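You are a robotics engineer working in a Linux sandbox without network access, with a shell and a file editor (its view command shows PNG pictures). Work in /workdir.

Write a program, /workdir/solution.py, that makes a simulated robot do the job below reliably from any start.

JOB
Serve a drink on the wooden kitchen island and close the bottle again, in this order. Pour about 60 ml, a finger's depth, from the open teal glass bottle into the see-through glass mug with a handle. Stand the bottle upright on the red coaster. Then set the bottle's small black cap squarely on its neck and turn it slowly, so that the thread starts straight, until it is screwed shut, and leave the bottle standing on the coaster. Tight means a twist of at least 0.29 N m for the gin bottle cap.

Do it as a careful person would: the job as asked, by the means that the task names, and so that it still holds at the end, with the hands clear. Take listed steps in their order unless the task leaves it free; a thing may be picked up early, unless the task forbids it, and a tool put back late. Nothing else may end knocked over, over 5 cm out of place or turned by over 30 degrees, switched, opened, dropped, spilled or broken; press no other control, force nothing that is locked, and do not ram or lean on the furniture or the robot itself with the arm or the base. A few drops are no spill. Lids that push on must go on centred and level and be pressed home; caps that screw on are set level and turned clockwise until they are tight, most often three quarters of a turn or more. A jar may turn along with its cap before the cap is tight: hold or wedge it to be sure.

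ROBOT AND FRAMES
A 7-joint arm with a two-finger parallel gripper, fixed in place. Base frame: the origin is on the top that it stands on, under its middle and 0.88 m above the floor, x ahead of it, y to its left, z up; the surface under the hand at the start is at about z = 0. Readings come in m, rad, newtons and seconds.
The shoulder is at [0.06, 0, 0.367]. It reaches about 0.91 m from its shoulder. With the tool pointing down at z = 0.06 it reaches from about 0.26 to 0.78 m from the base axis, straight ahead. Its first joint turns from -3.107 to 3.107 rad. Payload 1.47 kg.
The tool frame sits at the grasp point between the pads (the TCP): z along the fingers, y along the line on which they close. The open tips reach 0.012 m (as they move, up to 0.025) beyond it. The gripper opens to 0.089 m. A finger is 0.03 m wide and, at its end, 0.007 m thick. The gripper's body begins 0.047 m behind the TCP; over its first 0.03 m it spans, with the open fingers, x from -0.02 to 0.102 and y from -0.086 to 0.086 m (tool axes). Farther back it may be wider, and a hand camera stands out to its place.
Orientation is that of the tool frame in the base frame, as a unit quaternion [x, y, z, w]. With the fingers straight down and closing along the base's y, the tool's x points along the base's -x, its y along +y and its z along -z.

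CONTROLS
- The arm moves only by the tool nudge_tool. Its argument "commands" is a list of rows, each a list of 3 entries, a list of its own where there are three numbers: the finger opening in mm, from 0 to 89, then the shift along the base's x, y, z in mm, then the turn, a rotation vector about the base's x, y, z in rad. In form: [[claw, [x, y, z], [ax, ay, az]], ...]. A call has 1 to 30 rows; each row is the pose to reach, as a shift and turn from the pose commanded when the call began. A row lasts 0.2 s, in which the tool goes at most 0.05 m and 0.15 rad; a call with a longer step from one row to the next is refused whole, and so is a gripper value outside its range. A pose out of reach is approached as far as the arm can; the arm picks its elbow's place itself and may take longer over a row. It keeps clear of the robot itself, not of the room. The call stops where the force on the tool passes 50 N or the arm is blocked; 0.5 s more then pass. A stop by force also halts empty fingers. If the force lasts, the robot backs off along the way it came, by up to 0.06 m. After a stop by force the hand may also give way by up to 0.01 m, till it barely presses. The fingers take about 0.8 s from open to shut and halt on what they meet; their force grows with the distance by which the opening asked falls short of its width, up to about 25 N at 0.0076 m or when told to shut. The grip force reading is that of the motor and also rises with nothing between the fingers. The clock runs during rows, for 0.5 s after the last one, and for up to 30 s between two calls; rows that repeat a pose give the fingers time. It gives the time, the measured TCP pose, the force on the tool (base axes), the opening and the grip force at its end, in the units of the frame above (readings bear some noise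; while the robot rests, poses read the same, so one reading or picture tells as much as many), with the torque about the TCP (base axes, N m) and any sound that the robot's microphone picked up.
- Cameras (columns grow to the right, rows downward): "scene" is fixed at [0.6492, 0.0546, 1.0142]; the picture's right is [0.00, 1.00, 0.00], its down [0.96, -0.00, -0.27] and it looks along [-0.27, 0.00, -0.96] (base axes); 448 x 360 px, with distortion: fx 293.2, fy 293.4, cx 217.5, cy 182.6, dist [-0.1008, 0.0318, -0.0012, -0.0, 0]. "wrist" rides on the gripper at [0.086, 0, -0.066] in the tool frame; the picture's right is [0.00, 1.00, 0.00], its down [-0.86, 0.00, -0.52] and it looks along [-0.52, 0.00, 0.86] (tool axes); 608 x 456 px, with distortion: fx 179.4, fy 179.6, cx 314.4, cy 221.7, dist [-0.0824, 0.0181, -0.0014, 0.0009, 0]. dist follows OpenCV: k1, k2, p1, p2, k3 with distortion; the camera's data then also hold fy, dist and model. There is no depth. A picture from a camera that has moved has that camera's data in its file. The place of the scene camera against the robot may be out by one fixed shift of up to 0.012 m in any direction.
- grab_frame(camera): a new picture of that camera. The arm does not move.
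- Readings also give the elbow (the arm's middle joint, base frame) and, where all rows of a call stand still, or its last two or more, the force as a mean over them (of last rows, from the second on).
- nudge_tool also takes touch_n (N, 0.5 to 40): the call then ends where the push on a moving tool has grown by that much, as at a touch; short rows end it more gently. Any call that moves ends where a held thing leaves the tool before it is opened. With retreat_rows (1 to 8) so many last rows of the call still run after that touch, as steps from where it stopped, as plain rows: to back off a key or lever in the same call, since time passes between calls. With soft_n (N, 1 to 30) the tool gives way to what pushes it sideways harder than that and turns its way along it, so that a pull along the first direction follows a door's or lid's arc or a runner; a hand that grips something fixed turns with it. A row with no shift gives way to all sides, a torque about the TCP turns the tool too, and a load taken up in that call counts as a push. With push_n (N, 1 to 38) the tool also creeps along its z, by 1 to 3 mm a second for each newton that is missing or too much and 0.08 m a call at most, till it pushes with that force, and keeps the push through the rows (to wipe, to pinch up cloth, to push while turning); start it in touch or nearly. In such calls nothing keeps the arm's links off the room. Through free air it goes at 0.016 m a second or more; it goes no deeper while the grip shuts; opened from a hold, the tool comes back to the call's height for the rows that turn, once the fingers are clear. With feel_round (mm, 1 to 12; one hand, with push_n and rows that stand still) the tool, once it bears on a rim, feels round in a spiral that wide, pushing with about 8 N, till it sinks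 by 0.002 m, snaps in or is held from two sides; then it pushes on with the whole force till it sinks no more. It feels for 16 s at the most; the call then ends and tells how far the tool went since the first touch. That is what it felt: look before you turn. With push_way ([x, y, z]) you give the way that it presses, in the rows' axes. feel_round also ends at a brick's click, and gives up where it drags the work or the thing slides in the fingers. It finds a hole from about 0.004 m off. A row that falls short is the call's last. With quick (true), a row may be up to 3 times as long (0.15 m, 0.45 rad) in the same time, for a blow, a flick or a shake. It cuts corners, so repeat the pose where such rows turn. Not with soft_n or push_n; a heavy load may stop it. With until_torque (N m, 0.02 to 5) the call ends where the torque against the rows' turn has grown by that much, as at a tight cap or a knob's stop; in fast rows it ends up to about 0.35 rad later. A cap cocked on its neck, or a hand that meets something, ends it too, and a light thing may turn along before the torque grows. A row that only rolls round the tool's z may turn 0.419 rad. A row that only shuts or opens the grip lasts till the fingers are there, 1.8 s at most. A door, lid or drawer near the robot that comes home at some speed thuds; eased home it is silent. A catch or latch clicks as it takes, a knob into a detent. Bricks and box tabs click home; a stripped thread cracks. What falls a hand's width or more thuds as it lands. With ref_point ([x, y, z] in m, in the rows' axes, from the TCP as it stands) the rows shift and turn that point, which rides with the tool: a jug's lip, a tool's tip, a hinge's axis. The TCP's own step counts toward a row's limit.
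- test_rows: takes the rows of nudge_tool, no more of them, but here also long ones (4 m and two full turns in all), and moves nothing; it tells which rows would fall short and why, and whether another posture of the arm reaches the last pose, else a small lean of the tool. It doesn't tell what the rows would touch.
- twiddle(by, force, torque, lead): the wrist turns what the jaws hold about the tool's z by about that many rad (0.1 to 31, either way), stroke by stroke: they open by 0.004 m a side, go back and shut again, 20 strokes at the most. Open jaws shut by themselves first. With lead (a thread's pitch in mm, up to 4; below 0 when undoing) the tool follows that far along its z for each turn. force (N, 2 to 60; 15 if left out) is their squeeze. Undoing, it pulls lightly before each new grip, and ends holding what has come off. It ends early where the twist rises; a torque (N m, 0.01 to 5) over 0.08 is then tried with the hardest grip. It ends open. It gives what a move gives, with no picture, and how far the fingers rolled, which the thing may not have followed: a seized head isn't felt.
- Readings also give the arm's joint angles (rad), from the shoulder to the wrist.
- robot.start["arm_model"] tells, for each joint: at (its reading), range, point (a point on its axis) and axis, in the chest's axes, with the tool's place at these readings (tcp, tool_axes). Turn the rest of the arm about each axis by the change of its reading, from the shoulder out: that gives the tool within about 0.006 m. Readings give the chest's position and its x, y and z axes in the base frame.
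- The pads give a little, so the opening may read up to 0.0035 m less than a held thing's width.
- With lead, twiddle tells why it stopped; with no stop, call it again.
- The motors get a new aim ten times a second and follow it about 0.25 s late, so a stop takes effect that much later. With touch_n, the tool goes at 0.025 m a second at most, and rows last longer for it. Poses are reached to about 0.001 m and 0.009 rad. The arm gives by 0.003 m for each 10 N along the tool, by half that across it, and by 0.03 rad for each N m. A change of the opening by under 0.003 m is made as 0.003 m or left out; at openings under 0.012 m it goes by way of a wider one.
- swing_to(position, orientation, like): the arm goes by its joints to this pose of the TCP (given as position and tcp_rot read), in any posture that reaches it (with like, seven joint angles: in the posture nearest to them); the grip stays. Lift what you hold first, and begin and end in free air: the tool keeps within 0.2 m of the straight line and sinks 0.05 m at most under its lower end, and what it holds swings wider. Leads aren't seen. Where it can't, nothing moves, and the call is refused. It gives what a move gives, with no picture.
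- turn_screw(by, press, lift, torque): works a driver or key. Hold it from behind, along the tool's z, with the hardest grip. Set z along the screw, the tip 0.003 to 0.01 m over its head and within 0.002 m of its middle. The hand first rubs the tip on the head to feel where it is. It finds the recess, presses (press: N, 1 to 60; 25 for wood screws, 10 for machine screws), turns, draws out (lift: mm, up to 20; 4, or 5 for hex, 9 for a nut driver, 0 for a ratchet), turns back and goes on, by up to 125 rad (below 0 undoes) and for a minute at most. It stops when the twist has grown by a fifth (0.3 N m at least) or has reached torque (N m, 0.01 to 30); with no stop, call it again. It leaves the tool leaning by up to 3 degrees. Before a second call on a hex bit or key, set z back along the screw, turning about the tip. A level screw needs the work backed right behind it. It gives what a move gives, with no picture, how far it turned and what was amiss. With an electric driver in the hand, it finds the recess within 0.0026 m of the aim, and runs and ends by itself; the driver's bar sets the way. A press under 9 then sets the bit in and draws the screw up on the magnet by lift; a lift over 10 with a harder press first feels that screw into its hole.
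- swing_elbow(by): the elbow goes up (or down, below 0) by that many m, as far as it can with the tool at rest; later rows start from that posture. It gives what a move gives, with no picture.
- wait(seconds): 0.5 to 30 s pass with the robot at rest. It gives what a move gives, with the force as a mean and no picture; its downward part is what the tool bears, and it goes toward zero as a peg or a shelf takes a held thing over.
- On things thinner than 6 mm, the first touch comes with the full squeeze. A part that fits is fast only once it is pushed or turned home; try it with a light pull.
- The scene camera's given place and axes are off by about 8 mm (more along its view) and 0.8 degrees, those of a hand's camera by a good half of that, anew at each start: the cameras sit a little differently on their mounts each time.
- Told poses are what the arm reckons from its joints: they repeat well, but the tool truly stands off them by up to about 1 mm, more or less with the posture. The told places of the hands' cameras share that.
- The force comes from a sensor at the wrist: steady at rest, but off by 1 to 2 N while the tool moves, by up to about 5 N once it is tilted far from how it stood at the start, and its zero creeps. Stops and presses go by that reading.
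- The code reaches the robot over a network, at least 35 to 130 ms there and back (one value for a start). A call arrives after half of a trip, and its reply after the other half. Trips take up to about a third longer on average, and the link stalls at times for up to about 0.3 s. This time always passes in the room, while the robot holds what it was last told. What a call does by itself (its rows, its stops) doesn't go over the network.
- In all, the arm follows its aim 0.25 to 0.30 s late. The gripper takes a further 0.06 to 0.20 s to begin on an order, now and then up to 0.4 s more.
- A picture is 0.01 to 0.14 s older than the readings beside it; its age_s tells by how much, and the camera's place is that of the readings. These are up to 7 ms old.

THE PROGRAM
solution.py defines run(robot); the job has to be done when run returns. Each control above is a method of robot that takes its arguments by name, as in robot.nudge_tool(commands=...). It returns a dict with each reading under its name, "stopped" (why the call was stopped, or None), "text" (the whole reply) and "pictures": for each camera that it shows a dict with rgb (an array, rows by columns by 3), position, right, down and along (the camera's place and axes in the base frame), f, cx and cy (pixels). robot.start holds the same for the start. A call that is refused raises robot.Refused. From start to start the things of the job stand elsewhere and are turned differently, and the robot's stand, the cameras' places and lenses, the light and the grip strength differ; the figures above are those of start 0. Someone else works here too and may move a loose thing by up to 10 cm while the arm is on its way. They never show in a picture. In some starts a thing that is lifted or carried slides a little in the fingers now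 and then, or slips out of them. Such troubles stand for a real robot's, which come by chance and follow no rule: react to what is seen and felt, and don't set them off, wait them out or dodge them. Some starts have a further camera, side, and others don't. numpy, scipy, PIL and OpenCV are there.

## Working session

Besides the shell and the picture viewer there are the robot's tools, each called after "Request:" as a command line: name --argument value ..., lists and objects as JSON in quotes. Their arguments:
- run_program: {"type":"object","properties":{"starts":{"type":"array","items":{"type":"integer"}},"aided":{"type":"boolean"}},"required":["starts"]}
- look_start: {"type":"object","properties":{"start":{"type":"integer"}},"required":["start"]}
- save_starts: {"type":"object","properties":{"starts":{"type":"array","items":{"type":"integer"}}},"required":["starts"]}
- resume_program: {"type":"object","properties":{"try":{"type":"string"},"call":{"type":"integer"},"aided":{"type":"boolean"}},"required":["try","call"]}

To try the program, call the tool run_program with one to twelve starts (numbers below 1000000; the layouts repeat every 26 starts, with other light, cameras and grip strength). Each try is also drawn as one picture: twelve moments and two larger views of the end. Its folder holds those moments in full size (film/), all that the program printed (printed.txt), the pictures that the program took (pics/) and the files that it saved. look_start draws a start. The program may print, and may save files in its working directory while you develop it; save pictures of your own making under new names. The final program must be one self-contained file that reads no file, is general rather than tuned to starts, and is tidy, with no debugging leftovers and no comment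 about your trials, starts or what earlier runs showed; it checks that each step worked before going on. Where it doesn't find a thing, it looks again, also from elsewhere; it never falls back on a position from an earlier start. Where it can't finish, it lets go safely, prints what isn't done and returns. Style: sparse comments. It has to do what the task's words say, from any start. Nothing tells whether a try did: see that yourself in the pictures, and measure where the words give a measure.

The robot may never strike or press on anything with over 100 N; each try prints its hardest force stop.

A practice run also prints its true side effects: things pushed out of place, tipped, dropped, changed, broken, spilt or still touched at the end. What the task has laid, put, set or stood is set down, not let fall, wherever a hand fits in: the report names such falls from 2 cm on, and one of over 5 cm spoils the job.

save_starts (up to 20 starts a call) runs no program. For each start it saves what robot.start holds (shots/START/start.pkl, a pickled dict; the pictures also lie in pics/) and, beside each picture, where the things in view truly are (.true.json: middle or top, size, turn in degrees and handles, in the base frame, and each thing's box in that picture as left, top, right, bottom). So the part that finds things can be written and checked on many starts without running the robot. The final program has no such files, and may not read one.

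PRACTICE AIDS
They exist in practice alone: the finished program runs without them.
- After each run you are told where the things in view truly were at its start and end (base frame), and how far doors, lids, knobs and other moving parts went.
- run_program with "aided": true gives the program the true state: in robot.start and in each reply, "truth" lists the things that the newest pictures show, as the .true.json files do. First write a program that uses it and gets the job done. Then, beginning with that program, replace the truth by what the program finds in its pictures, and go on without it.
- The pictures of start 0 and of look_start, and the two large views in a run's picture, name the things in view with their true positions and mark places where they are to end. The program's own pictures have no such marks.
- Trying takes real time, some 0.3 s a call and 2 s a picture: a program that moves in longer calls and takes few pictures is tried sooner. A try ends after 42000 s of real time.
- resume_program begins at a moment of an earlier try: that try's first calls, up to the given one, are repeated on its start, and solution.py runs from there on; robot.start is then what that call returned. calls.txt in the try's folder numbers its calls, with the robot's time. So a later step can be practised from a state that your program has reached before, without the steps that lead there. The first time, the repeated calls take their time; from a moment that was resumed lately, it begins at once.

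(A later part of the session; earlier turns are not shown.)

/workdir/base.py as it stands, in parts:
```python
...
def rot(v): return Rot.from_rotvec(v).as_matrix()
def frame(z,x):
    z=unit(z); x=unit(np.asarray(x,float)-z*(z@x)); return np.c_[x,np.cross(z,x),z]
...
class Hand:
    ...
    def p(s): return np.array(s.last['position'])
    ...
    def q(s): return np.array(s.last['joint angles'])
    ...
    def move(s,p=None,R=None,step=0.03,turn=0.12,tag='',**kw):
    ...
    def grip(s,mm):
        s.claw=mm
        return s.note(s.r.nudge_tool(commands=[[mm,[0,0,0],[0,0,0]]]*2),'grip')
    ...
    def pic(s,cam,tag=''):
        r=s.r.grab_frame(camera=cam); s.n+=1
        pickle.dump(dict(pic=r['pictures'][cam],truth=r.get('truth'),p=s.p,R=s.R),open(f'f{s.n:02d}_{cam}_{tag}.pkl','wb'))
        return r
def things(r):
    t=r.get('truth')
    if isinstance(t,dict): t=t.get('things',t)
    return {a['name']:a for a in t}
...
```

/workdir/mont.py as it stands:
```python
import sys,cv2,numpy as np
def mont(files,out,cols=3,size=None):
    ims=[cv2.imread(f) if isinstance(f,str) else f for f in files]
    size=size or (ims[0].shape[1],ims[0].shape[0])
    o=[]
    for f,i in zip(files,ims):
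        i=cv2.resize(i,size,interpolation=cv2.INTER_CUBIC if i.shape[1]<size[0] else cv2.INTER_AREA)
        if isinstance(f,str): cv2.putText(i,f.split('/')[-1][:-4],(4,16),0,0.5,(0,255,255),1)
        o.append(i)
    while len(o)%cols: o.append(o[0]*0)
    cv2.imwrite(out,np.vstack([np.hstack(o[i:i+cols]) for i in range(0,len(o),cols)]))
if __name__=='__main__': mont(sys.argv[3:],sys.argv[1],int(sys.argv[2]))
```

Request:
resume_program --try "runs/009_start3" --call 62 --aided true

```text
start 3: the program ran to its end; ended at 140 s after 27 calls; force stops 0; side effects: gin bottle/cap is still touched; picture: runs/011_start3/film.png
truly, at the start (base frame, m): gin bottle middle [0.608, 0.024, 0.122], turned 97.0 degrees; glass mug middle [0.283, 0.109, 0.05], turned 160.0 degrees; coaster middle [0.502, 0.116, 0.003], turned -92.0 degrees
truly, at the end (base frame, m): gin bottle middle [0.507, 0.129, 0.128], turned 9.0 degrees; glass mug middle [0.283, 0.109, 0.05], turned 160.0 degrees; coaster middle [0.505, 0.12, 0.003], turned -97.0 degrees; gin bottle cap middle [0.507, 0.129, 0.241], turned -179.0 degrees; cream jug middle [0.54, -0.173, 0.045], turned 90.0 degrees; strawberry middle [0.402, -0.141, 0.015], turned -105.0 degrees; strawberry middle [0.375, -0.161, 0.016], turned 22.0 degrees; teaspoon middle [0.64, -0.18, 0.004], turned 85.0 degrees; strawberry middle [0.323, -0.139, 0.015], turned -3.0 degrees; punnet middle [0.37, -0.17, 0.015], turned 0.0 degrees; strawberry middle [0.411, -0.194, 0.016], turned -20.0 degrees; strawberry middle [0.367, -0.195, 0.017], turned -13.0 degrees; strawberry middle [0.328, -0.189, 0.017], turned 1.0 degrees
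```

```bash
cd /workdir && grep -v '^$' runs/011_start3/printed.txt | cut -c1-330
```

```text
open 91.0 [0.5034, 0.1163, 0.2557] F [0.0, 0.1, -0.1] T [-0.02, 0.0, -0.01] w 0.0504 0.0 q7 2.033 cap [0.504, 0.116, 0.241] -100.0 0 bot [0.504, 0.116, 0.128] 63.0 0 rel 197.0 co -92.0  []
up 91.9 [0.5022, 0.1159, 0.2872] F [0.3, -0.2, 0.1] T [0.03, 0.03, -0.01] w 0.0504 0.0 q7 2.023 cap [0.504, 0.116, 0.241] -100.0 0 bot [0.504, 0.116, 0.128] 63.0 0 rel 197.0 co -92.0  []
back 94.5 [0.502, 0.1159, 0.2867] F [0.2, 0.2, -0.3] T [-0.03, 0.02, -0.01] w 0.0504 0.0 q7 -1.991 cap [0.504, 0.116, 0.241] -100.0 0 bot [0.504, 0.116, 0.128] 63.0 0 rel 197.0 co -92.0  []
shut 96.0 [0.5017, 0.1159, 0.2865] F [0.1, 0.0, -0.3] T [-0.01, 0.01, -0.01] w 0.0184 0.1 q7 -1.99 cap [0.504, 0.116, 0.241] -100.0 0 bot [0.504, 0.116, 0.128] 63.0 0 rel 197.0 co -92.0  []
 t 96.8 p [0.5043, 0.1159, 0.2889] rot [0.434, 0.901, -0.001, -0.002] F [0.1, 0.0, 0.0] T [0.0, 0.02, -0.01] w 0.0184 0.0 q [0.045, 0.01, 0.211, 2.143, 0.0, 0.993, -1.99] 
 t 97.7 p [0.503, 0.1165, 0.2874] rot [0.434, 0.901, -0.001, 0.002] F [-0.1, -0.3, 0.0] T [0.04, -0.02, -0.01] w 0.0184 0.1 q [0.047, 0.003, 0.213, 2.155, -0.005, 0.979, -1.983] 
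down 99.8 [0.5036, 0.1167, 0.2782] F [-0.4, -0.1, 0.7] T [0.0, 0.02, -0.01] w 0.0184 0.1 q7 -1.981 cap [0.504, 0.116, 0.241] -100.0 0 bot [0.504, 0.116, 0.128] 63.0 0 rel 197.0 co -92.0 stopped in row 7: the force on the tool changed by as much as was asked; the commanded pose now lies on the row's line,  []
push 20 101.8 [0.5063, 0.1177, 0.2781] F [-3.6, -1.0, 18.9] T [-0.06, 0.25, 0.01] w 0.0189 1.3 q7 -1.977 cap [0.506, 0.117, 0.241] -100.0 0 bot [0.505, 0.117, 0.128] 63.0 0 rel 197.0 co -92.0  []
turn 103.7 [0.5064, 0.1184, 0.2777] F [-3.8, -0.6, 20.4] T [0.01, 0.27, -0.01] w 0.0189 0.4 q7 -1.801 cap [0.506, 0.118, 0.241] -110.0 0 bot [0.506, 0.118, 0.128] 61.0 0 rel 189.0 co -92.0  []
turn 105.5 [0.507, 0.1192, 0.2776] F [-2.8, 2.1, 18.4] T [0.0, 0.22, 0.01] w 0.0189 1.5 q7 -1.618 cap [0.507, 0.119, 0.241] -121.0 0 bot [0.507, 0.12, 0.128] 56.0 0 rel 183.0 co -92.0  []
turn 107.4 [0.5086, 0.1191, 0.2774] F [1.0, 2.5, 19.5] T [-0.01, 0.08, 0.11] w 0.0196 2.5 q7 -1.442 cap [0.509, 0.119, 0.241] -130.0 0 bot [0.509, 0.119, 0.128] 51.0 0 rel 179.0 co -92.0  []
turn 109.2 [0.5086, 0.1186, 0.2772] F [-0.2, 0.9, 19.6] T [0.01, 0.04, 0.16] w 0.0191 1.6 q7 -1.262 cap [0.51, 0.119, 0.241] -134.0 0 bot [0.51, 0.119, 0.128] 49.0 0 rel 177.0 co -93.0  []
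turn 111.1 [0.5085, 0.1184, 0.277] F [0.9, 0.5, 20.4] T [-0.09, -0.07, 0.13] w 0.0191 1.6 q7 -1.08 cap [0.51, 0.119, 0.241] -137.0 0 bot [0.51, 0.119, 0.128] 47.0 0 rel 176.0 co -93.0  []
push 30 112.9 [0.5097, 0.1182, 0.2768] F [-2.7, -0.6, 30.0] T [-0.14, 0.1, 0.01] w 0.0205 3.5 q7 -1.073 cap [0.51, 0.119, 0.241] -137.0 0 bot [0.51, 0.119, 0.128] 46.0 0 rel 177.0 co -93.0  []
turn 115.2 [0.5105, 0.1192, 0.2768] F [-0.8, 0.3, 30.0] T [-0.15, 0.03, 0.24] w 0.0205 3.0 q7 -0.897 cap [0.511, 0.12, 0.241] -144.0 0 bot [0.511, 0.12, 0.128] 43.0 0 rel 173.0 co -93.0  []
turn 117.0 [0.5119, 0.1192, 0.2765] F [1.6, 0.4, 29.0] T [-0.25, -0.04, 0.21] w 0.0205 3.0 q7 -0.714 cap [0.511, 0.12, 0.241] -147.0 0 bot [0.511, 0.12, 0.128] 41.0 0 rel 172.0 co -94.0  []
turn 118.9 [0.5129, 0.118, 0.2764] F [3.3, -1.2, 29.1] T [-0.28, 0.0, 0.14] w 0.0207 4.2 q7 -0.532 cap [0.511, 0.119, 0.241] -150.0 0 bot [0.511, 0.119, 0.128] 38.0 0 rel 172.0 co -94.0  []
turn 120.8 [0.5133, 0.1166, 0.2763] F [3.6, -2.3, 30.0] T [-0.38, 0.06, 0.14] w 0.0212 4.5 q7 -0.353 cap [0.51, 0.119, 0.241] -153.0 0 bot [0.51, 0.119, 0.128] 34.0 0 rel 173.0 co -94.0  []
turn 123.4 [0.5115, 0.1154, 0.2763] F [-0.1, -4.4, 30.0] T [-0.33, 0.2, 0.05] w 0.0216 5.5 q7 -0.169 cap [0.507, 0.119, 0.241] -160.0 0 bot [0.507, 0.119, 0.128] 28.0 0 rel 172.0 co -95.0  []
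push 38 125.8 [0.5119, 0.1162, 0.2772] F [-0.9, -4.7, 37.3] T [-0.24, 0.44, 0.1] w 0.0113 5.7 q7 -0.164 cap [0.507, 0.12, 0.241] -160.0 0 bot [0.507, 0.12, 0.128] 27.0 0 rel 173.0 co -95.0  []
turn 128.6 [0.5124, 0.1165, 0.2755] F [-2.3, -4.0, 37.7] T [-0.25, 0.39, 0.03] w 0.0228 6.7 q7 0.007 cap [0.507, 0.121, 0.241] -164.0 0 bot [0.507, 0.121, 0.128] 23.0 0 rel 173.0 co -95.0  []
turn 131.4 [0.5123, 0.1168, 0.2747] F [-1.6, -3.6, 37.2] T [-0.11, 0.38, 0.11] w 0.0248 9.3 q7 0.187 cap [0.506, 0.124, 0.241] -169.0 0 bot [0.506, 0.124, 0.128] 19.0 0 rel 172.0 co -96.0  []
turn 134.2 [0.512, 0.117, 0.2746] F [-1.7, -3.1, 37.7] T [-0.11, 0.43, 0.1] w 0.0239 8.6 q7 0.367 cap [0.506, 0.126, 0.241] -173.0 0 bot [0.506, 0.126, 0.128] 15.0 0 rel 172.0 co -96.0  []
turn 136.6 [0.5118, 0.1169, 0.2747] F [-0.2, -2.7, 36.2] T [-0.03, 0.43, 0.04] w 0.0216 3.7 q7 0.541 cap [0.506, 0.127, 0.241] -175.0 0 bot [0.506, 0.127, 0.128] 12.0 0 rel 173.0 co -97.0  []
turn 139.4 [0.5117, 0.1173, 0.272] F [-2.2, -2.6, 36.8] T [0.08, 0.37, 0.02] w 0.0299 15.2 q7 0.719 cap [0.507, 0.129, 0.241] -179.0 0 bot [0.507, 0.129, 0.128] 9.0 0 rel 172.0 co -97.0  []
```

```bash
cd /workdir && cat kin.py base.py > solution.py && cat >> solution.py <<'E'
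def run(robot):
    h=Hand(robot); h.claw=0
    h.note=lambda r,tag='': (setattr(h,'last',r),r)[1]
    def st(tag,r):
        h.last=r; a=things(r).get('gin bottle cap',{}); b=things(r).get('gin bottle',{}); c=things(r).get('coaster',{})
        print(tag,r['time_s'],r['position'],'F',r['wrist_force'],'T',r['wrist_torque'],'w',r['gripper_width'],r['grasp_force'],'q7',r['joint angles'][6],'cap',a.get('centre'),a.get('yaw'),a.get('tilt'),'bot',b.get('centre'),b.get('yaw'),b.get('tilt'),'rel',(a.get('yaw',0)-b.get('yaw',0))%360,'co',c.get('yaw'),(r['stopped'] or '')[:80])
    R0=h.R@rot([0,0,-3.6])
    R0=frame([0,0,-1],R0[:,0])
    def regrip(z=0.257):
        h.grip(50)
        b=np.array(things(h.last)['gin bottle cap']['centre'])
        d=h.q[6]+1.6
        robot.nudge_tool(commands=[[50,[0,0,1],[0,0,d*(i+1)/12]] for i in range(12)]); h.grip(50)
        R=frame([0,0,-1],h.R[:,0])
        h.move([b[0],b[1],z],R);h.move([b[0],b[1],z],R)
        st('  grip',h.grip(0))
    def rows(L,**kw): return robot.nudge_tool(commands=[[h.claw,[x,0,z],[0,0,a]] for x,z,a in L],**kw)
    def loosen():
        regrip()
        st('  loosen',rows([(-1,-3,0),(-1.5,-6,0),(-1.5,-6,0)]+[(-1.5,-6,0.1*(i+1)) for i in range(6)]))
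        regrip()
    regrip()
    for name,rate,dz,n in (('slow',0.04,0.5,24),('mid',0.14,1.3,9),('fast',0.14,2.5,5)):
        L=[(-0.7,-2.5,0),(-1.4,-5,0),(-2,-7,0)]+[(-2,-7-dz*(i+1),-rate*(i+1)) for i in range(n)]
        st('seat',rows([(0,-3,0)]+[(0,-3,-0.1*(i+1)) for i in range(6)])); regrip()
        st(name,rows(L,until_torque=0.6))
        loosen()
    print('\n'*2500)
E
```

```text
(no output)
```

Request:
resume_program --try "runs/009_start3" --call 62 --aided true

```text
start 3: the program ran to its end; ended at 210 s after 69 calls; force stops 0; side effects: gin bottle/cap is still touched; picture: runs/012_start3/film.png
truly, at the start (base frame, m): gin bottle middle [0.608, 0.024, 0.122], turned 97.0 degrees; glass mug middle [0.283, 0.109, 0.05], turned 160.0 degrees; coaster middle [0.502, 0.116, 0.003], turned -92.0 degrees
truly, at the end (base frame, m): gin bottle middle [0.518, 0.125, 0.128], turned -48.0 degrees; glass mug middle [0.283, 0.109, 0.05], turned 160.0 degrees; coaster middle [0.504, 0.116, 0.003], turned -94.0 degrees; gin bottle cap middle [0.518, 0.125, 0.241], turned 122.0 degrees; cream jug middle [0.54, -0.173, 0.045], turned 90.0 degrees; strawberry middle [0.402, -0.141, 0.015], turned -105.0 degrees; strawberry middle [0.375, -0.161, 0.016], turned 22.0 degrees; teaspoon middle [0.64, -0.18, 0.004], turned 85.0 degrees; strawberry middle [0.323, -0.139, 0.015], turned -3.0 degrees; punnet middle [0.37, -0.17, 0.015], turned 0.0 degrees; strawberry middle [0.411, -0.194, 0.016], turned -20.0 degrees; strawberry middle [0.367, -0.195, 0.017], turned -13.0 degrees; strawberry middle [0.328, -0.189, 0.017], turned 1.0 degrees; fork middle [0.695, -0.2, 0.002], turned 92.0 degrees
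```

```bash
cd /workdir; grep -v '^$' runs/012_start3/printed.txt | cut -c1-330
```

```text
  grip 98.4 [0.5034, 0.1165, 0.2576] F [-0.4, 0.0, 0.2] T [-0.06, 0.05, -0.04] w 0.034 22.0 q7 -1.606 cap [0.504, 0.116, 0.241] -100.0 0 bot [0.504, 0.116, 0.128] 63.0 0 rel 197.0 co -92.0 
seat 100.5 [0.5041, 0.1174, 0.2573] F [-0.2, 0.1, 5.1] T [-0.14, 0.26, 0.05] w 0.034 22.2 q7 -1.005 cap [0.504, 0.117, 0.241] -134.0 0 bot [0.504, 0.117, 0.128] 44.0 0 rel 182.0 co -92.0 
  grip 109.6 [0.5041, 0.1175, 0.2568] F [0.7, 0.1, 0.1] T [0.01, 0.07, 0.0] w 0.0345 22.3 q7 -1.597 cap [0.504, 0.117, 0.241] -134.0 0 bot [0.504, 0.117, 0.128] 44.0 0 rel 182.0 co -92.0 
slow 118.5 [0.507, 0.1185, 0.2536] F [0.1, -0.3, 22.1] T [0.02, 0.12, 0.23] w 0.034 22.4 q7 -0.642 cap [0.506, 0.118, 0.241] -177.0 0 bot [0.506, 0.118, 0.128] 12.0 0 rel 171.0 co -94.0 
  grip 127.8 [0.5063, 0.1179, 0.2571] F [-0.5, -0.2, 0.1] T [0.0, -0.02, 0.0] w 0.034 21.7 q7 -1.587 cap [0.506, 0.118, 0.241] -177.0 0 bot [0.506, 0.118, 0.128] 12.0 0 rel 171.0 co -94.0 
  loosen 130.3 [0.5069, 0.1179, 0.2571] F [0.2, -0.4, 9.2] T [-0.17, 0.08, -0.12] w 0.034 22.2 q7 -2.173 cap [0.507, 0.118, 0.241] -143.0 0 bot [0.507, 0.118, 0.128] 46.0 0 rel 171.0 co -94.0 
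  grip 139.5 [0.5074, 0.118, 0.2575] F [-0.3, 0.2, -0.1] T [-0.02, -0.01, -0.01] w 0.0345 21.9 q7 -1.621 cap [0.507, 0.118, 0.241] -143.0 0 bot [0.507, 0.118, 0.128] 46.0 0 rel 171.0 co -94.0 
seat 141.5 [0.508, 0.1178, 0.2574] F [0.5, 0.0, 4.4] T [-0.03, 0.17, 0.08] w 0.0345 22.0 q7 -1.033 cap [0.508, 0.118, 0.241] -177.0 0 bot [0.508, 0.118, 0.128] 12.0 0 rel 171.0 co -94.0 
  grip 150.7 [0.5078, 0.1177, 0.2571] F [-0.5, 0.1, 0.0] T [-0.04, -0.02, -0.01] w 0.034 21.6 q7 -1.595 cap [0.508, 0.118, 0.241] -177.0 0 bot [0.508, 0.118, 0.128] 12.0 0 rel 171.0 co -94.0 
mid 154.3 [0.5123, 0.1206, 0.2534] F [1.6, 1.5, 20.4] T [0.08, 0.03, 0.18] w 0.034 21.5 q7 -0.346 cap [0.512, 0.121, 0.241] 117.0 0 bot [0.513, 0.121, 0.128] -54.0 0 rel 171.0 co -94.0 
  grip 164.1 [0.5125, 0.1207, 0.2573] F [0.0, 0.2, -0.1] T [-0.05, 0.0, 0.0] w 0.0345 21.8 q7 -1.587 cap [0.512, 0.121, 0.241] 116.0 0 bot [0.512, 0.121, 0.128] -54.0 0 rel 170.0 co -94.0 
  loosen 166.6 [0.5125, 0.1215, 0.2573] F [-1.5, 0.2, 9.8] T [-0.12, 0.25, -0.18] w 0.0345 21.6 q7 -2.175 cap [0.513, 0.122, 0.241] 150.0 0 bot [0.513, 0.122, 0.128] -20.0 0 rel 170.0 co -94.0 
  grip 175.8 [0.5129, 0.1211, 0.2571] F [0.2, 0.1, -0.2] T [-0.09, 0.03, -0.01] w 0.0345 22.0 q7 -1.616 cap [0.513, 0.122, 0.241] 150.0 0 bot [0.513, 0.122, 0.128] -20.0 0 rel 170.0 co -94.0 
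seat 177.9 [0.5134, 0.1218, 0.2571] F [0.3, 0.2, 4.6] T [-0.06, 0.22, 0.07] w 0.0345 22.0 q7 -1.025 cap [0.514, 0.123, 0.241] 117.0 0 bot [0.514, 0.123, 0.128] -54.0 0 rel 171.0 co -94.0 
  grip 187.1 [0.5137, 0.1233, 0.2567] F [-0.2, 0.1, 0.3] T [-0.05, 0.07, 0.02] w 0.0345 22.1 q7 -1.581 cap [0.514, 0.123, 0.241] 116.0 0 bot [0.514, 0.123, 0.128] -54.0 0 rel 170.0 co -94.0 
fast 189.4 [0.5173, 0.1252, 0.2517] F [1.3, 0.3, 20.0] T [-0.09, 0.29, 0.14] w 0.0345 22.2 q7 -0.883 cap [0.517, 0.124, 0.241] 88.0 0 bot [0.517, 0.124, 0.128] -82.0 0 rel 170.0 co -94.0 
  grip 198.6 [0.5175, 0.1243, 0.2571] F [-0.6, -0.2, 0.3] T [-0.02, 0.05, -0.01] w 0.0345 21.8 q7 -1.595 cap [0.518, 0.124, 0.241] 88.0 0 bot [0.517, 0.124, 0.128] -82.0 0 rel 170.0 co -94.0 
  loosen 201.1 [0.5178, 0.1245, 0.257] F [0.2, 0.2, 8.7] T [-0.15, 0.08, -0.13] w 0.0345 21.8 q7 -2.185 cap [0.518, 0.125, 0.241] 122.0 0 bot [0.518, 0.125, 0.128] -48.0 0 rel 170.0 co -94.0 
  grip 210.3 [0.518, 0.125, 0.2566] F [-0.1, 0.0, -0.1] T [-0.03, 0.04, -0.01] w 0.0345 22.1 q7 -1.607 cap [0.518, 0.125, 0.241] 122.0 0 bot [0.518, 0.125, 0.128] -48.0 0 rel 170.0 co -94.0 
```

```bash
cd /workdir && cat kin.py base.py > solution.py && cat >> solution.py <<'E'
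def run(robot):
    h=Hand(robot); h.claw=0
    h.note=lambda r,tag='': (setattr(h,'last',r),r)[1]
    def st(tag,r):
        h.last=r; a=things(r).get('gin bottle cap',{}); b=things(r).get('gin bottle',{}); c=things(r).get('coaster',{})
        print(tag,r['time_s'],r['position'],'z',h.R[:2,2],'F',r['wrist_force'],'T',r['wrist_torque'],'w',r['gripper_width'],r['grasp_force'],'q7',r['joint angles'][6],'cap',a.get('centre'),a.get('yaw'),a.get('tilt'),'bot',b.get('centre'),b.get('yaw'),b.get('tilt'),'rel',(a.get('yaw',0)-b.get('yaw',0))%360,'co',c.get('yaw'),(r['stopped'] or '')[:80])
    def go(d,w=(0,0,0),n=1,**kw): return robot.nudge_tool(commands=[[h.claw,[1000*float(x)*(i+1)/n for x in d],[float(x)*(i+1)/n for x in w]] for i in range(n)],**kw)
    h.grip(50); h.last=go([0,0,0.035])
    for op,F in ((22,42),(0,42)):
        d=h.q[6]+1.2
        h.claw=op
        h.last=go([0,0,0],[0,0,d],12)
        b=np.array(things(h.last)['gin bottle cap']['centre'])
        R=frame([0,0,-1],h.R[:,0])
        h.move([b[0],b[1],0.284],R);h.move([b[0],b[1],0.284],R)
        st('down',go([0,0,-0.02],n=10,touch_n=3))
        for k in range(5):
            e=np.r_[b[:2]-h.p[:2],0]; dz=np.clip((F-h.last['wrist_force'][2])/1700,-0.01,0.011)
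            w=np.cross(h.R[:,2],[0,0,-1])
            st(' press',go(e+[-0.15*dz,0,-dz],w,n=3))
        h.pic('wrist')
        for k in range(5):
            st(' turn',go([0,0,0],[0,0,-0.2],n=3,until_torque=0.45))
        st('up',go([0,0,0.04],n=6))
    print('\n'*2500)
E
```

```text
(no output)
```

Request:
resume_program --try "runs/009_start3" --call 62 --aided true

```text
start 3: the program ran to its end; ended at 141 s after 34 calls; force stops 0; side effects: none; picture: runs/013_start3/film.png
truly, at the start (base frame, m): gin bottle middle [0.608, 0.024, 0.122], turned 97.0 degrees; glass mug middle [0.283, 0.109, 0.05], turned 160.0 degrees; coaster middle [0.502, 0.116, 0.003], turned -92.0 degrees
truly, at the end (base frame, m): gin bottle middle [0.504, 0.118, 0.128], turned 42.0 degrees; glass mug middle [0.283, 0.109, 0.05], turned 160.0 degrees; coaster middle [0.504, 0.118, 0.003], turned -95.0 degrees; gin bottle cap middle [0.504, 0.117, 0.241], turned -150.0 degrees; strawberry middle [0.402, -0.141, 0.015], turned -105.0 degrees; cream jug middle [0.54, -0.173, 0.045], turned 90.0 degrees; strawberry middle [0.375, -0.161, 0.016], turned 22.0 degrees; strawberry middle [0.323, -0.139, 0.015], turned -3.0 degrees; punnet middle [0.37, -0.17, 0.015], turned 0.0 degrees; strawberry middle [0.411, -0.194, 0.016], turned -20.0 degrees; teaspoon middle [0.64, -0.18, 0.004], turned 85.0 degrees; strawberry middle [0.367, -0.195, 0.017], turned -13.0 degrees; strawberry middle [0.328, -0.189, 0.017], turned 1.0 degrees
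```

```bash
cd /workdir; grep -v '^$' runs/013_start3/printed.txt | cut -c1-330
```

```text
down 98.4 [0.5037, 0.1156, 0.2783] z [-0.0059 -0.0053] F [-0.4, -0.3, 0.5] T [0.04, 0.0, 0.0] w 0.0221 0.0 q7 -1.203 cap [0.504, 0.116, 0.241] -100.0 0 bot [0.504, 0.116, 0.128] 63.0 0 rel 197.0 co -92.0 stopped in row 5: the force on the tool changed by as much as was asked; the com
 press 99.7 [0.5052, 0.1165, 0.278] z [ 0.0085 -0.0005] F [-3.0, -1.5, 16.9] T [-0.09, 0.18, 0.0] w 0.0228 1.2 q7 -1.199 cap [0.505, 0.117, 0.241] -100.0 0 bot [0.505, 0.117, 0.128] 63.0 0 rel 197.0 co -92.0 
 press 100.9 [0.5056, 0.1169, 0.2776] z [0.0156 0.0006] F [-4.3, -2.0, 31.8] T [-0.13, 0.29, 0.0] w 0.0244 4.8 q7 -1.199 cap [0.506, 0.118, 0.241] -100.0 0 bot [0.505, 0.117, 0.128] 63.0 0 rel 197.0 co -92.0 
 press 102.8 [0.5047, 0.1167, 0.2774] z [0.0115 0.0022] F [-6.5, -1.4, 41.9] T [-0.07, 0.26, -0.02] w 0.0184 13.6 q7 -1.203 cap [0.506, 0.117, 0.241] -101.0 0 bot [0.506, 0.117, 0.128] 63.0 0 rel 196.0 co -92.0 
 press 104.8 [0.505, 0.1166, 0.2766] z [0.006  0.0053] F [-3.1, 0.2, 40.5] T [-0.05, 0.19, -0.02] w 0.0244 6.2 q7 -1.208 cap [0.506, 0.117, 0.241] -101.0 0 bot [0.506, 0.117, 0.128] 63.0 0 rel 196.0 co -92.0 
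 press 106.7 [0.5055, 0.1163, 0.2773] z [0. 0.] F [0.6, 1.4, 39.1] T [0.0, 0.03, -0.03] w 0.0189 0.1 q7 -1.206 cap [0.506, 0.117, 0.241] -101.0 0 bot [0.506, 0.117, 0.128] 63.0 0 rel 196.0 co -92.0 
 turn 109.0 [0.5051, 0.1164, 0.2766] z [0.0041 0.008 ] F [1.0, 1.7, 37.4] T [-0.05, 0.03, -0.02] w 0.0237 2.1 q7 -1.014 cap [0.507, 0.117, 0.241] -112.0 0 bot [0.507, 0.117, 0.128] 63.0 0 rel 185.0 co -92.0 
 turn 111.0 [0.5053, 0.1162, 0.2764] z [0.0018 0.0127] F [0.7, 1.5, 38.9] T [-0.12, 0.12, 0.1] w 0.0239 6.6 q7 -0.822 cap [0.507, 0.117, 0.241] -123.0 0 bot [0.507, 0.117, 0.128] 62.0 0 rel 175.0 co -92.0 
 turn 113.2 [0.5056, 0.116, 0.2762] z [-0.0005  0.0152] F [0.1, 0.0, 39.6] T [-0.13, 0.17, -0.12] w 0.0239 6.8 q7 -0.627 cap [0.507, 0.117, 0.241] -132.0 0 bot [0.507, 0.117, 0.128] 60.0 0 rel 168.0 co -93.0 
 turn 115.6 [0.5056, 0.1153, 0.2755] z [0.0029 0.0222] F [0.4, -2.1, 39.1] T [-0.24, 0.16, 0.04] w 0.0253 12.8 q7 -0.431 cap [0.506, 0.117, 0.241] -135.0 0 bot [0.507, 0.117, 0.128] 58.0 0 rel 167.0 co -93.0 
 turn 117.8 [0.5053, 0.1144, 0.2744] z [0.0028 0.0315] F [0.5, -1.1, 37.0] T [-0.13, 0.24, 0.1] w 0.0281 9.8 q7 -0.246 cap [0.506, 0.117, 0.241] -137.0 0 bot [0.506, 0.117, 0.128] 55.0 0 rel 168.0 co -93.0 
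up 119.5 [0.4949, 0.1135, 0.2887] z [-0.0277  0.0304] F [-0.2, 0.2, -0.1] T [-0.04, -0.02, -0.01] w 0.0228 0.0 q7 -0.248 cap [0.503, 0.115, 0.241] -137.0 1 bot [0.505, 0.116, 0.128] 55.0 1 rel 168.0 co -93.0 stopped in row 6: the held thing left the tool; the commanded pose is now the me
down 126.1 [0.5055, 0.1171, 0.277] z [ 0.0022 -0.0087] F [0.0, -0.1, 0.6] T [-0.01, 0.04, 0.0] w 0.0 16.5 q7 -1.147 cap [0.506, 0.117, 0.241] -137.0 0 bot [0.506, 0.117, 0.128] 55.0 0 rel 168.0 co -93.0 stopped in row 6: the force on the tool changed by as much as was asked; the com
 press 127.3 [0.508, 0.1174, 0.2768] z [0.0115 0.002 ] F [-2.7, -0.7, 16.9] T [-0.14, 0.07, 0.0] w 0.0 15.9 q7 -1.155 cap [0.509, 0.118, 0.241] -137.0 1 bot [0.507, 0.117, 0.128] 55.0 1 rel 168.0 co -93.0 
 press 128.6 [0.5075, 0.1176, 0.2766] z [0.0158 0.003 ] F [-4.3, -1.8, 32.9] T [-0.22, 0.15, -0.04] w 0.0 15.9 q7 -1.154 cap [0.508, 0.118, 0.241] -138.0 0 bot [0.508, 0.118, 0.128] 55.0 0 rel 167.0 co -93.0 
 press 129.9 [0.5071, 0.1175, 0.2763] z [0.0043 0.0011] F [-3.0, -1.2, 40.1] T [-0.12, 0.1, 0.0] w 0.0 16.1 q7 -1.154 cap [0.508, 0.118, 0.241] -138.0 0 bot [0.507, 0.118, 0.128] 54.0 0 rel 168.0 co -93.0 
 press 131.1 [0.5073, 0.1176, 0.2763] z [0.0087 0.0022] F [-1.9, -0.8, 40.9] T [-0.12, 0.1, -0.01] w 0.0 15.9 q7 -1.154 cap [0.508, 0.118, 0.241] -138.0 0 bot [0.508, 0.118, 0.128] 54.0 0 rel 168.0 co -93.0 
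 press 132.4 [0.5073, 0.1177, 0.2763] z [0.0015 0.0013] F [1.5, 0.4, 39.9] T [-0.04, 0.02, -0.01] w 0.0 16.1 q7 -1.154 cap [0.508, 0.118, 0.241] -138.0 0 bot [0.508, 0.118, 0.128] 54.0 0 rel 168.0 co -93.0 
 turn 134.2 [0.5079, 0.1169, 0.276] z [-0.0025  0.0105] F [2.5, 0.7, 39.4] T [-0.19, 0.04, 0.19] w 0.0 15.8 q7 -0.983 cap [0.508, 0.118, 0.241] -139.0 0 bot [0.508, 0.118, 0.128] 53.0 0 rel 168.0 co -94.0 
 turn 135.5 [0.5081, 0.1163, 0.2762] z [0.0011 0.0144] F [3.8, -0.4, 38.4] T [-0.29, 0.08, 0.29] w 0.0 15.9 q7 -0.78 cap [0.507, 0.118, 0.241] -141.0 0 bot [0.507, 0.118, 0.128] 51.0 0 rel 168.0 co -94.0 
 turn 136.8 [0.5083, 0.1153, 0.2762] z [0.0009 0.0179] F [4.5, -1.8, 40.2] T [-0.32, 0.16, 0.18] w 0.0 16.6 q7 -0.588 cap [0.506, 0.118, 0.241] -143.0 0 bot [0.506, 0.118, 0.128] 49.0 0 rel 168.0 co -94.0 
 turn 138.1 [0.5076, 0.1141, 0.2765] z [0.004  0.0202] F [1.9, -4.4, 41.5] T [-0.39, 0.32, 0.17] w 0.0 15.9 q7 -0.394 cap [0.505, 0.118, 0.241] -147.0 0 bot [0.505, 0.117, 0.128] 45.0 0 rel 168.0 co -94.0 
 turn 139.3 [0.5071, 0.1135, 0.2765] z [0.0074 0.0323] F [0.7, -5.5, 41.6] T [-0.37, 0.43, 0.2] w 0.0 15.8 q7 -0.204 cap [0.504, 0.119, 0.241] -150.0 0 bot [0.504, 0.118, 0.128] 42.0 0 rel 168.0 co -95.0 
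up 141.2 [0.4957, 0.1146, 0.2881] z [-0.0259  0.0354] F [0.2, 0.5, -0.4] T [-0.08, 0.03, -0.01] w 0.0 17.7 q7 -0.206 cap [0.502, 0.12, 0.241] -150.0 1 bot [0.503, 0.12, 0.128] 42.0 1 rel 168.0 co -95.0 
```

```bash
cd /workdir && cat kin.py base.py > solution.py && cat >> solution.py <<'E'
def run(robot):
    h=Hand(robot); h.claw=0
    h.note=lambda r,tag='': (setattr(h,'last',r),r)[1]
    def st(tag,r):
        h.last=r; a=things(r).get('gin bottle cap',{}); b=things(r).get('gin bottle',{}); c=things(r).get('coaster',{})
        print(tag,r['time_s'],r['position'],'z',h.R[:2,2],'F',r['wrist_force'],'T',r['wrist_torque'],'w',r['gripper_width'],r['grasp_force'],'q7',r['joint angles'][6],'cap',a.get('centre'),a.get('yaw'),a.get('tilt'),'bot',b.get('centre'),b.get('yaw'),b.get('tilt'),'rel',(a.get('yaw',0)-b.get('yaw',0))%360,'co',c.get('yaw'),(r['stopped'] or ''))
    def go(d,w=(0,0,0),n=1,**kw): return robot.nudge_tool(commands=[[h.claw,[1000*float(x)*(i+1)/n for x in d],[float(x)*(i+1)/n for x in w]] for i in range(n)],**kw)
    h.grip(50); h.last=go([0,0,0.035])
    for op,F,z in ((89,35,0.24),(0,42,0.284)):
        d=h.q[6]+1.2
        h.claw=op
        h.last=go([0,0,0],[0,0,d],12)
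        b=np.array(things(h.last)['gin bottle cap']['centre'])
        R=frame([0,0,-1],h.R[:,0])
        h.move([b[0],b[1],z],R);h.move([b[0],b[1],z],R)
        st('down',go([0,0,-0.05],n=25,touch_n=3))
        h.pic('wrist'); h.pic('scene')
        zc=h.R[:,2]
        for k in range(4):
            e=np.r_[b[:2]-h.p[:2],0]; dz=np.clip((F-h.last['wrist_force'][2])/1600,-0.01,0.011)
            w=np.cross(h.R[:,2],[0,0,-1])+np.array([0,0.9*dz,0]); zc=rot(w)@zc
            st(' press',go(e+[-0.25*dz,0,-dz],w,n=3))
        h.pic('wrist')
        for k in range(5):
            st(' turn',go([0,0,0],zc*0.2,n=2,until_torque=0.40))
            if h.last['stopped']: break
        st('up',go([0,0,0.025],n=6))
        h.move([b[0],b[1],0.30],frame([0,0,-1],h.R[:,0])); h.move([b[0],b[1],0.30],frame([0,0,-1],h.R[:,0]))
    print('\n'*2500)
E
```

```text
(no output)
```

Request:
resume_program --try "runs/009_start3" --call 62 --aided true

```text
start 3: the program ran to its end; ended at 137 s after 40 calls; force stops 0; side effects: none; picture: runs/014_start3/film.png
truly, at the start (base frame, m): gin bottle middle [0.608, 0.024, 0.122], turned 97.0 degrees; glass mug middle [0.283, 0.109, 0.05], turned 160.0 degrees; coaster middle [0.502, 0.116, 0.003], turned -92.0 degrees
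truly, at the end (base frame, m): gin bottle middle [0.501, 0.119, 0.128], turned 36.0 degrees; glass mug middle [0.283, 0.109, 0.05], turned 160.0 degrees; coaster middle [0.502, 0.117, 0.003], turned -94.0 degrees; gin bottle cap middle [0.501, 0.119, 0.241], turned -165.0 degrees; cream jug middle [0.54, -0.173, 0.045], turned 90.0 degrees; strawberry middle [0.402, -0.141, 0.015], turned -105.0 degrees; strawberry middle [0.375, -0.161, 0.016], turned 22.0 degrees; strawberry middle [0.323, -0.139, 0.015], turned -3.0 degrees; teaspoon middle [0.64, -0.18, 0.004], turned 85.0 degrees; punnet middle [0.37, -0.17, 0.015], turned 0.0 degrees; strawberry middle [0.411, -0.194, 0.016], turned -20.0 degrees; strawberry middle [0.367, -0.195, 0.017], turned -13.0 degrees
```

```bash
cd /workdir; grep -v '^$' runs/014_start3/printed.txt | cut -c1-430; ls runs/014_start3/pics
```

```text
down 101.3 [0.5047, 0.1165, 0.2065] z [ 0.0024 -0.0086] F [-0.9, -0.1, 0.6] T [0.01, -0.03, 0.0] w 0.0888 0.0 q7 -1.173 cap [0.504, 0.116, 0.241] -100.0 0 bot [0.504, 0.116, 0.128] 63.0 0 rel 197.0 co -92.0 stopped in row 19: the force on the tool changed by as much as was asked; the commanded pose now lies on the row's line, as far along as the tool got
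 press 102.8 [0.5053, 0.1169, 0.206] z [0.0114 0.0022] F [0.3, 0.4, 16.6] T [-0.06, 0.11, 0.0] w 0.0888 0.0 q7 -1.182 cap [0.504, 0.116, 0.241] -100.0 0 bot [0.504, 0.116, 0.128] 63.0 0 rel 197.0 co -92.0 
 press 104.1 [0.5055, 0.1171, 0.2057] z [0.0058 0.0025] F [-2.8, 0.8, 33.1] T [-0.11, -0.04, -0.02] w 0.0888 0.1 q7 -1.183 cap [0.504, 0.117, 0.241] -100.0 0 bot [0.504, 0.117, 0.128] 63.0 0 rel 197.0 co -92.0 
 press 105.4 [0.5053, 0.1168, 0.2057] z [0.0001 0.0028] F [0.9, 1.4, 33.4] T [-0.12, 0.05, -0.01] w 0.0888 0.1 q7 -1.185 cap [0.504, 0.116, 0.241] -100.0 0 bot [0.504, 0.116, 0.128] 63.0 0 rel 197.0 co -92.0 
 press 106.6 [0.505, 0.1166, 0.2057] z [0.0015 0.0013] F [2.5, 2.0, 34.0] T [-0.12, 0.1, -0.01] w 0.0888 0.0 q7 -1.185 cap [0.504, 0.116, 0.241] -100.0 0 bot [0.504, 0.116, 0.128] 63.0 0 rel 197.0 co -92.0 
 turn 107.8 [0.5046, 0.1162, 0.2054] z [-0.0012  0.0016] F [2.2, 0.8, 33.9] T [-0.1, 0.06, 0.03] w 0.0888 0.1 q7 -0.99 cap [0.504, 0.116, 0.241] -112.0 0 bot [0.504, 0.116, 0.128] 63.0 0 rel 185.0 co -92.0 
 turn 108.9 [0.5045, 0.1158, 0.2053] z [0. 0.] F [2.6, 0.5, 33.8] T [-0.02, 0.11, 0.16] w 0.0888 0.0 q7 -0.798 cap [0.504, 0.116, 0.241] -123.0 0 bot [0.504, 0.116, 0.128] 62.0 0 rel 175.0 co -92.0 
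 turn 110.0 [0.5045, 0.1154, 0.2053] z [-0.0009  0.0018] F [2.1, -0.2, 34.1] T [-0.05, 0.08, 0.24] w 0.0888 0.0 q7 -0.611 cap [0.503, 0.116, 0.241] -134.0 0 bot [0.503, 0.116, 0.128] 60.0 0 rel 166.0 co -92.0 
 turn 111.0 [0.5037, 0.1158, 0.2052] z [0.0019 0.0007] F [0.1, 1.2, 34.3] T [-0.06, 0.01, 0.41] w 0.0888 0.1 q7 -0.408 cap [0.503, 0.116, 0.241] -145.0 0 bot [0.503, 0.116, 0.128] 52.0 0 rel 163.0 co -93.0 
 turn 112.1 [0.504, 0.1163, 0.2051] z [0.0039 0.001 ] F [0.6, 0.2, 35.1] T [-0.04, 0.09, 0.35] w 0.0888 0.1 q7 -0.208 cap [0.503, 0.117, 0.24] -156.0 0 bot [0.503, 0.117, 0.128] 45.0 0 rel 159.0 co -93.0 
up 113.9 [0.4934, 0.1128, 0.208] z [-0.032  -0.0035] F [1.3, 0.2, 1.3] T [0.01, 0.06, -0.01] w 0.0888 0.0 q7 -0.201 cap [0.494, 0.114, 0.241] -157.0 2 bot [0.498, 0.115, 0.129] 44.0 2 rel 159.0 co -93.0 
down 122.9 [0.5027, 0.1152, 0.277] z [0.0075 0.0066] F [-0.1, 0.1, 0.5] T [-0.02, 0.05, -0.01] w 0.0 15.9 q7 -1.201 cap [0.502, 0.116, 0.241] -157.0 0 bot [0.502, 0.116, 0.128] 44.0 0 rel 159.0 co -93.0 stopped in row 6: the force on the tool changed by as much as was asked; the commanded pose now lies on the row's line, as far along as the tool got
 press 124.4 [0.5026, 0.1157, 0.2765] z [ 0.007  -0.0018] F [-0.1, -2.4, 16.2] T [-0.07, 0.06, 0.01] w 0.0 16.0 q7 -1.187 cap [0.502, 0.117, 0.241] -157.0 0 bot [0.502, 0.117, 0.128] 44.0 0 rel 159.0 co -93.0 
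 press 125.6 [0.5029, 0.1161, 0.2763] z [0.0015 0.0013] F [-2.1, -3.8, 31.0] T [-0.21, 0.03, -0.03] w 0.0 15.9 q7 -1.192 cap [0.503, 0.117, 0.24] -157.0 0 bot [0.503, 0.117, 0.128] 44.0 0 rel 159.0 co -93.0 
 press 126.9 [0.5026, 0.1168, 0.2761] z [ 0.0055 -0.0032] F [-1.3, -4.1, 41.3] T [-0.15, 0.06, 0.03] w 0.0 16.1 q7 -1.182 cap [0.503, 0.118, 0.24] -158.0 0 bot [0.503, 0.118, 0.128] 43.0 0 rel 159.0 co -93.0 
 press 128.1 [0.5029, 0.1168, 0.2761] z [-0.0027  0.003 ] F [0.2, -2.5, 41.0] T [-0.16, 0.02, -0.05] w 0.0 16.0 q7 -1.192 cap [0.503, 0.118, 0.24] -157.0 0 bot [0.503, 0.118, 0.128] 44.0 0 rel 159.0 co -93.0 
 turn 129.4 [0.503, 0.1173, 0.2761] z [0.0004 0.0028] F [2.3, -2.4, 41.1] T [-0.2, 0.03, 0.34] w 0.0 16.1 q7 -1.004 cap [0.502, 0.118, 0.24] -159.0 0 bot [0.502, 0.118, 0.128] 42.0 0 rel 159.0 co -93.0 
 turn 130.5 [0.5031, 0.1173, 0.2761] z [-0.0023  0.0079] F [0.5, -1.6, 41.7] T [-0.13, 0.09, 0.32] w 0.0 15.7 q7 -0.808 cap [0.502, 0.118, 0.24] -161.0 0 bot [0.502, 0.118, 0.128] 41.0 0 rel 158.0 co -94.0 
 turn 131.6 [0.5035, 0.1176, 0.2762] z [-0.0007  0.0063] F [2.2, -1.9, 40.7] T [-0.17, 0.05, 0.25] w 0.0 15.6 q7 -0.611 cap [0.502, 0.119, 0.24] -162.0 0 bot [0.502, 0.119, 0.128] 39.0 0 rel 159.0 co -94.0 
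 turn 132.6 [0.5037, 0.1178, 0.2762] z [-0.0033  0.0095] F [1.1, -1.8, 41.5] T [-0.14, 0.12, 0.29] w 0.0 16.1 q7 -0.414 cap [0.502, 0.119, 0.24] -163.0 0 bot [0.502, 0.119, 0.128] 38.0 0 rel 159.0 co -94.0 
 turn 133.7 [0.5036, 0.1179, 0.2762] z [-0.0013  0.0141] F [2.0, -0.9, 40.9] T [-0.08, 0.12, 0.28] w 0.0 15.8 q7 -0.216 cap [0.502, 0.119, 0.24] -164.0 0 bot [0.502, 0.119, 0.128] 37.0 0 rel 159.0 co -94.0 
up 135.5 [0.4942, 0.1167, 0.2784] z [-0.0309  0.0093] F [2.2, 0.5, 7.2] T [0.03, -0.1, -0.01] w 0.0 16.2 q7 -0.206 cap [0.493, 0.118, 0.241] -165.0 2 bot [0.497, 0.118, 0.129] 36.0 2 rel 159.0 co -94.0 
089_wrist.json
089_wrist.png
090_scene.json
090_scene.png
095_wrist.json
095_wrist.png
111_wrist.json
111_wrist.png
112_scene.json
112_scene.png
117_wrist.json
117_wrist.png
```

```bash
cd /workdir && ls runs/008_start3/pics | grep png | tr '\n' ' '; python3 mont.py view/a.png 3 $(ls runs/008_start3/pics/*wrist.png | head -9)
```

```text
000_scene.png 000_wrist.png 005_wrist.png 006_scene.png 008_wrist.png 013_wrist.png 017_wrist.png 022_wrist.png 025_wrist.png 034_wrist.png 040_wrist.png 044_wrist.png 047_wrist.png 050_wrist.png 055_wrist.png 
```

View /workdir/view/a.png

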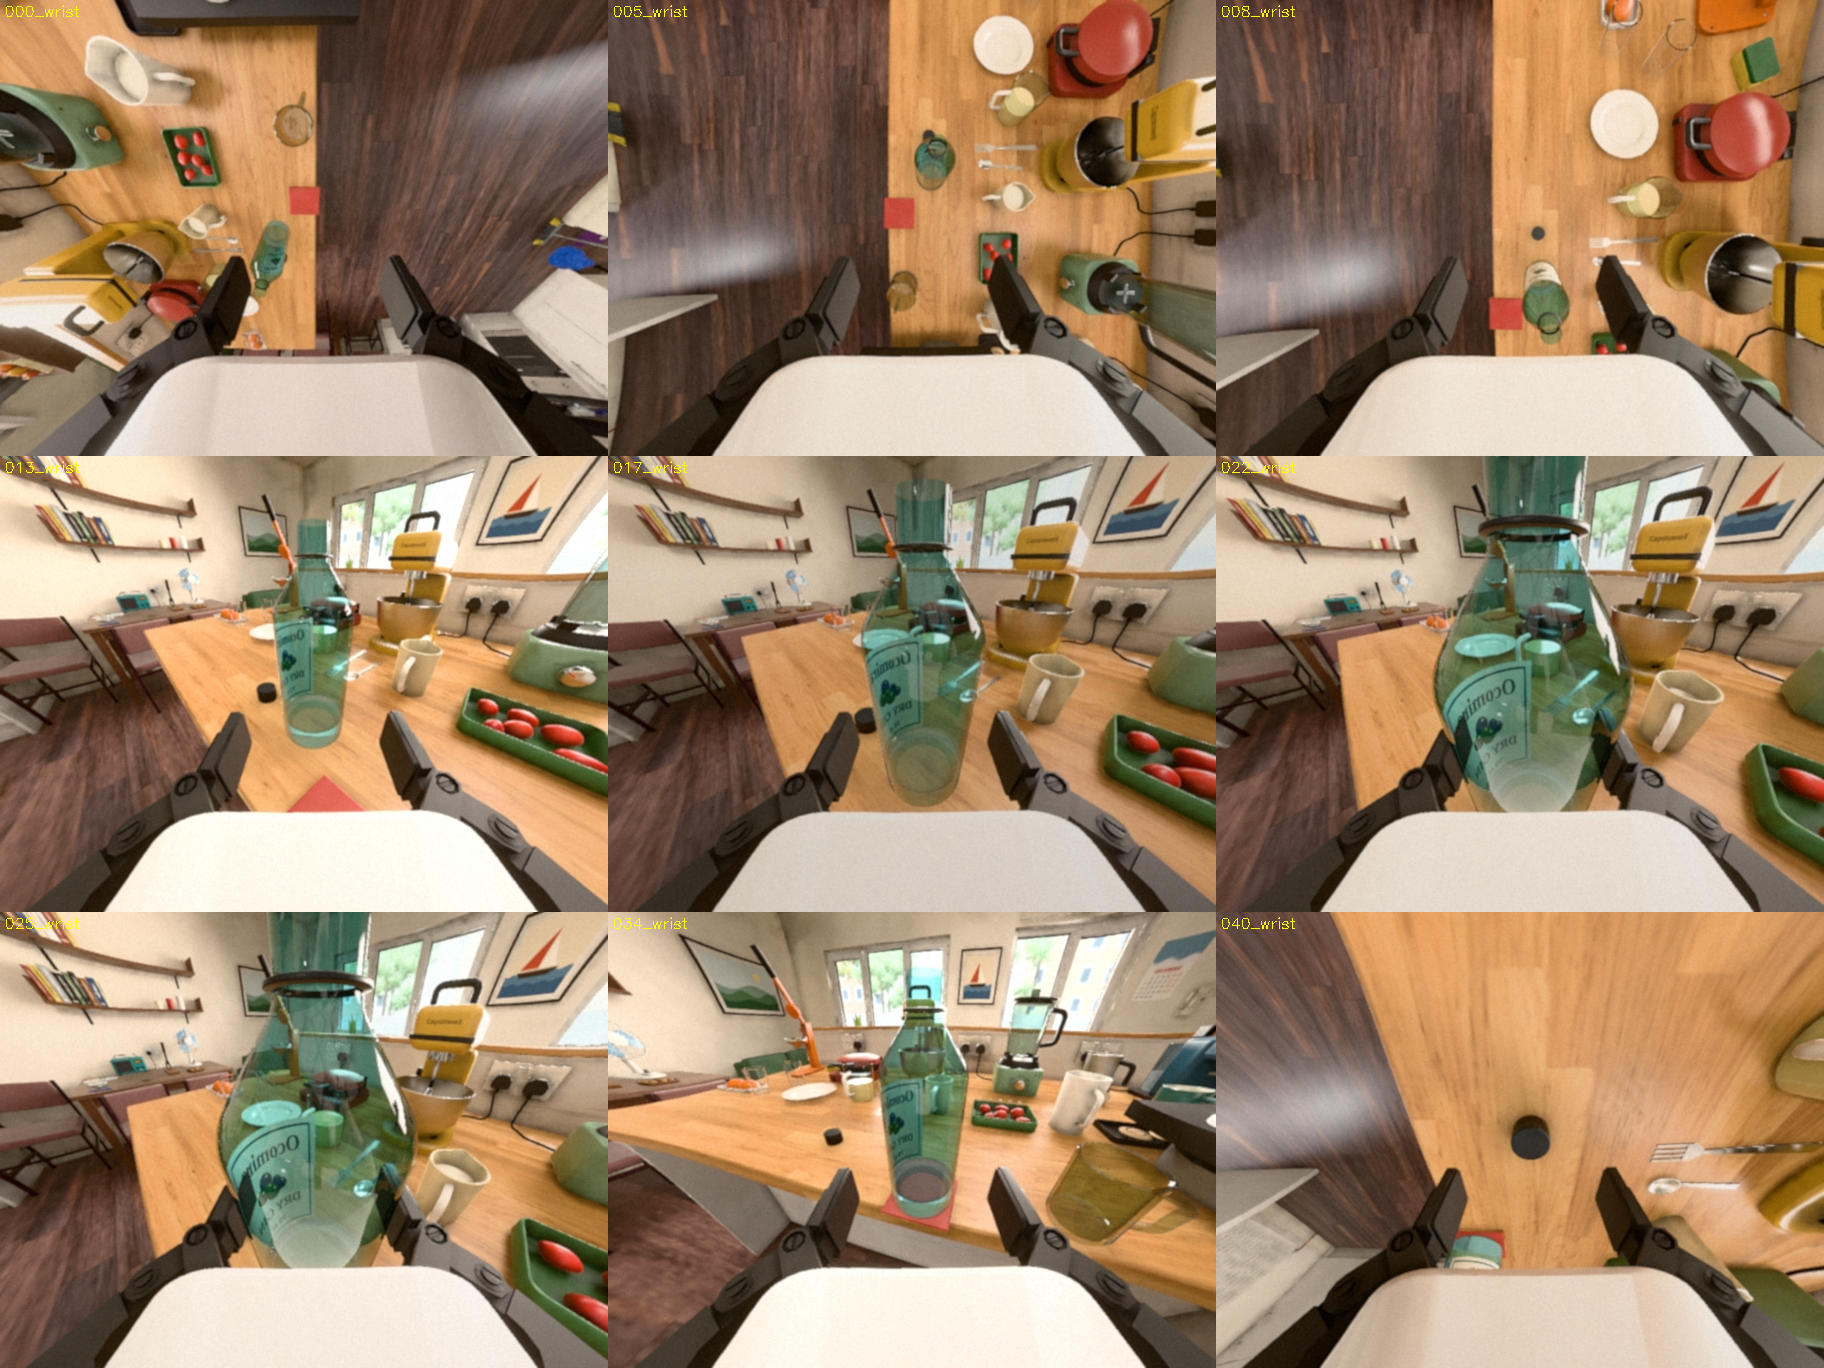

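```bash
cd /workdir && python3 mont.py view/a.png 3 runs/008_start3/pics/0{44,47,50,55}_wrist.png runs/014_start3/pics/089_wrist.png runs/014_start3/pics/111_wrist.png; python3 - <<'E'
from mont import mont
import cv2
ims=[]
for s in range(0,24):
    i=cv2.imread(f'shots/{s}/pics/000_scene.png') 
    cv2.putText(i,str(s),(4,20),0,0.7,(0,255,255),2); ims.append(i)
mont(ims[:12],'view/b.png',4); mont(ims[12:],'view/c.png',4)
E
ls shots/3/pics
```

```text
000_scene.json
000_scene.png
000_scene.true.json
000_wrist.json
000_wrist.png
000_wrist.true.json
```

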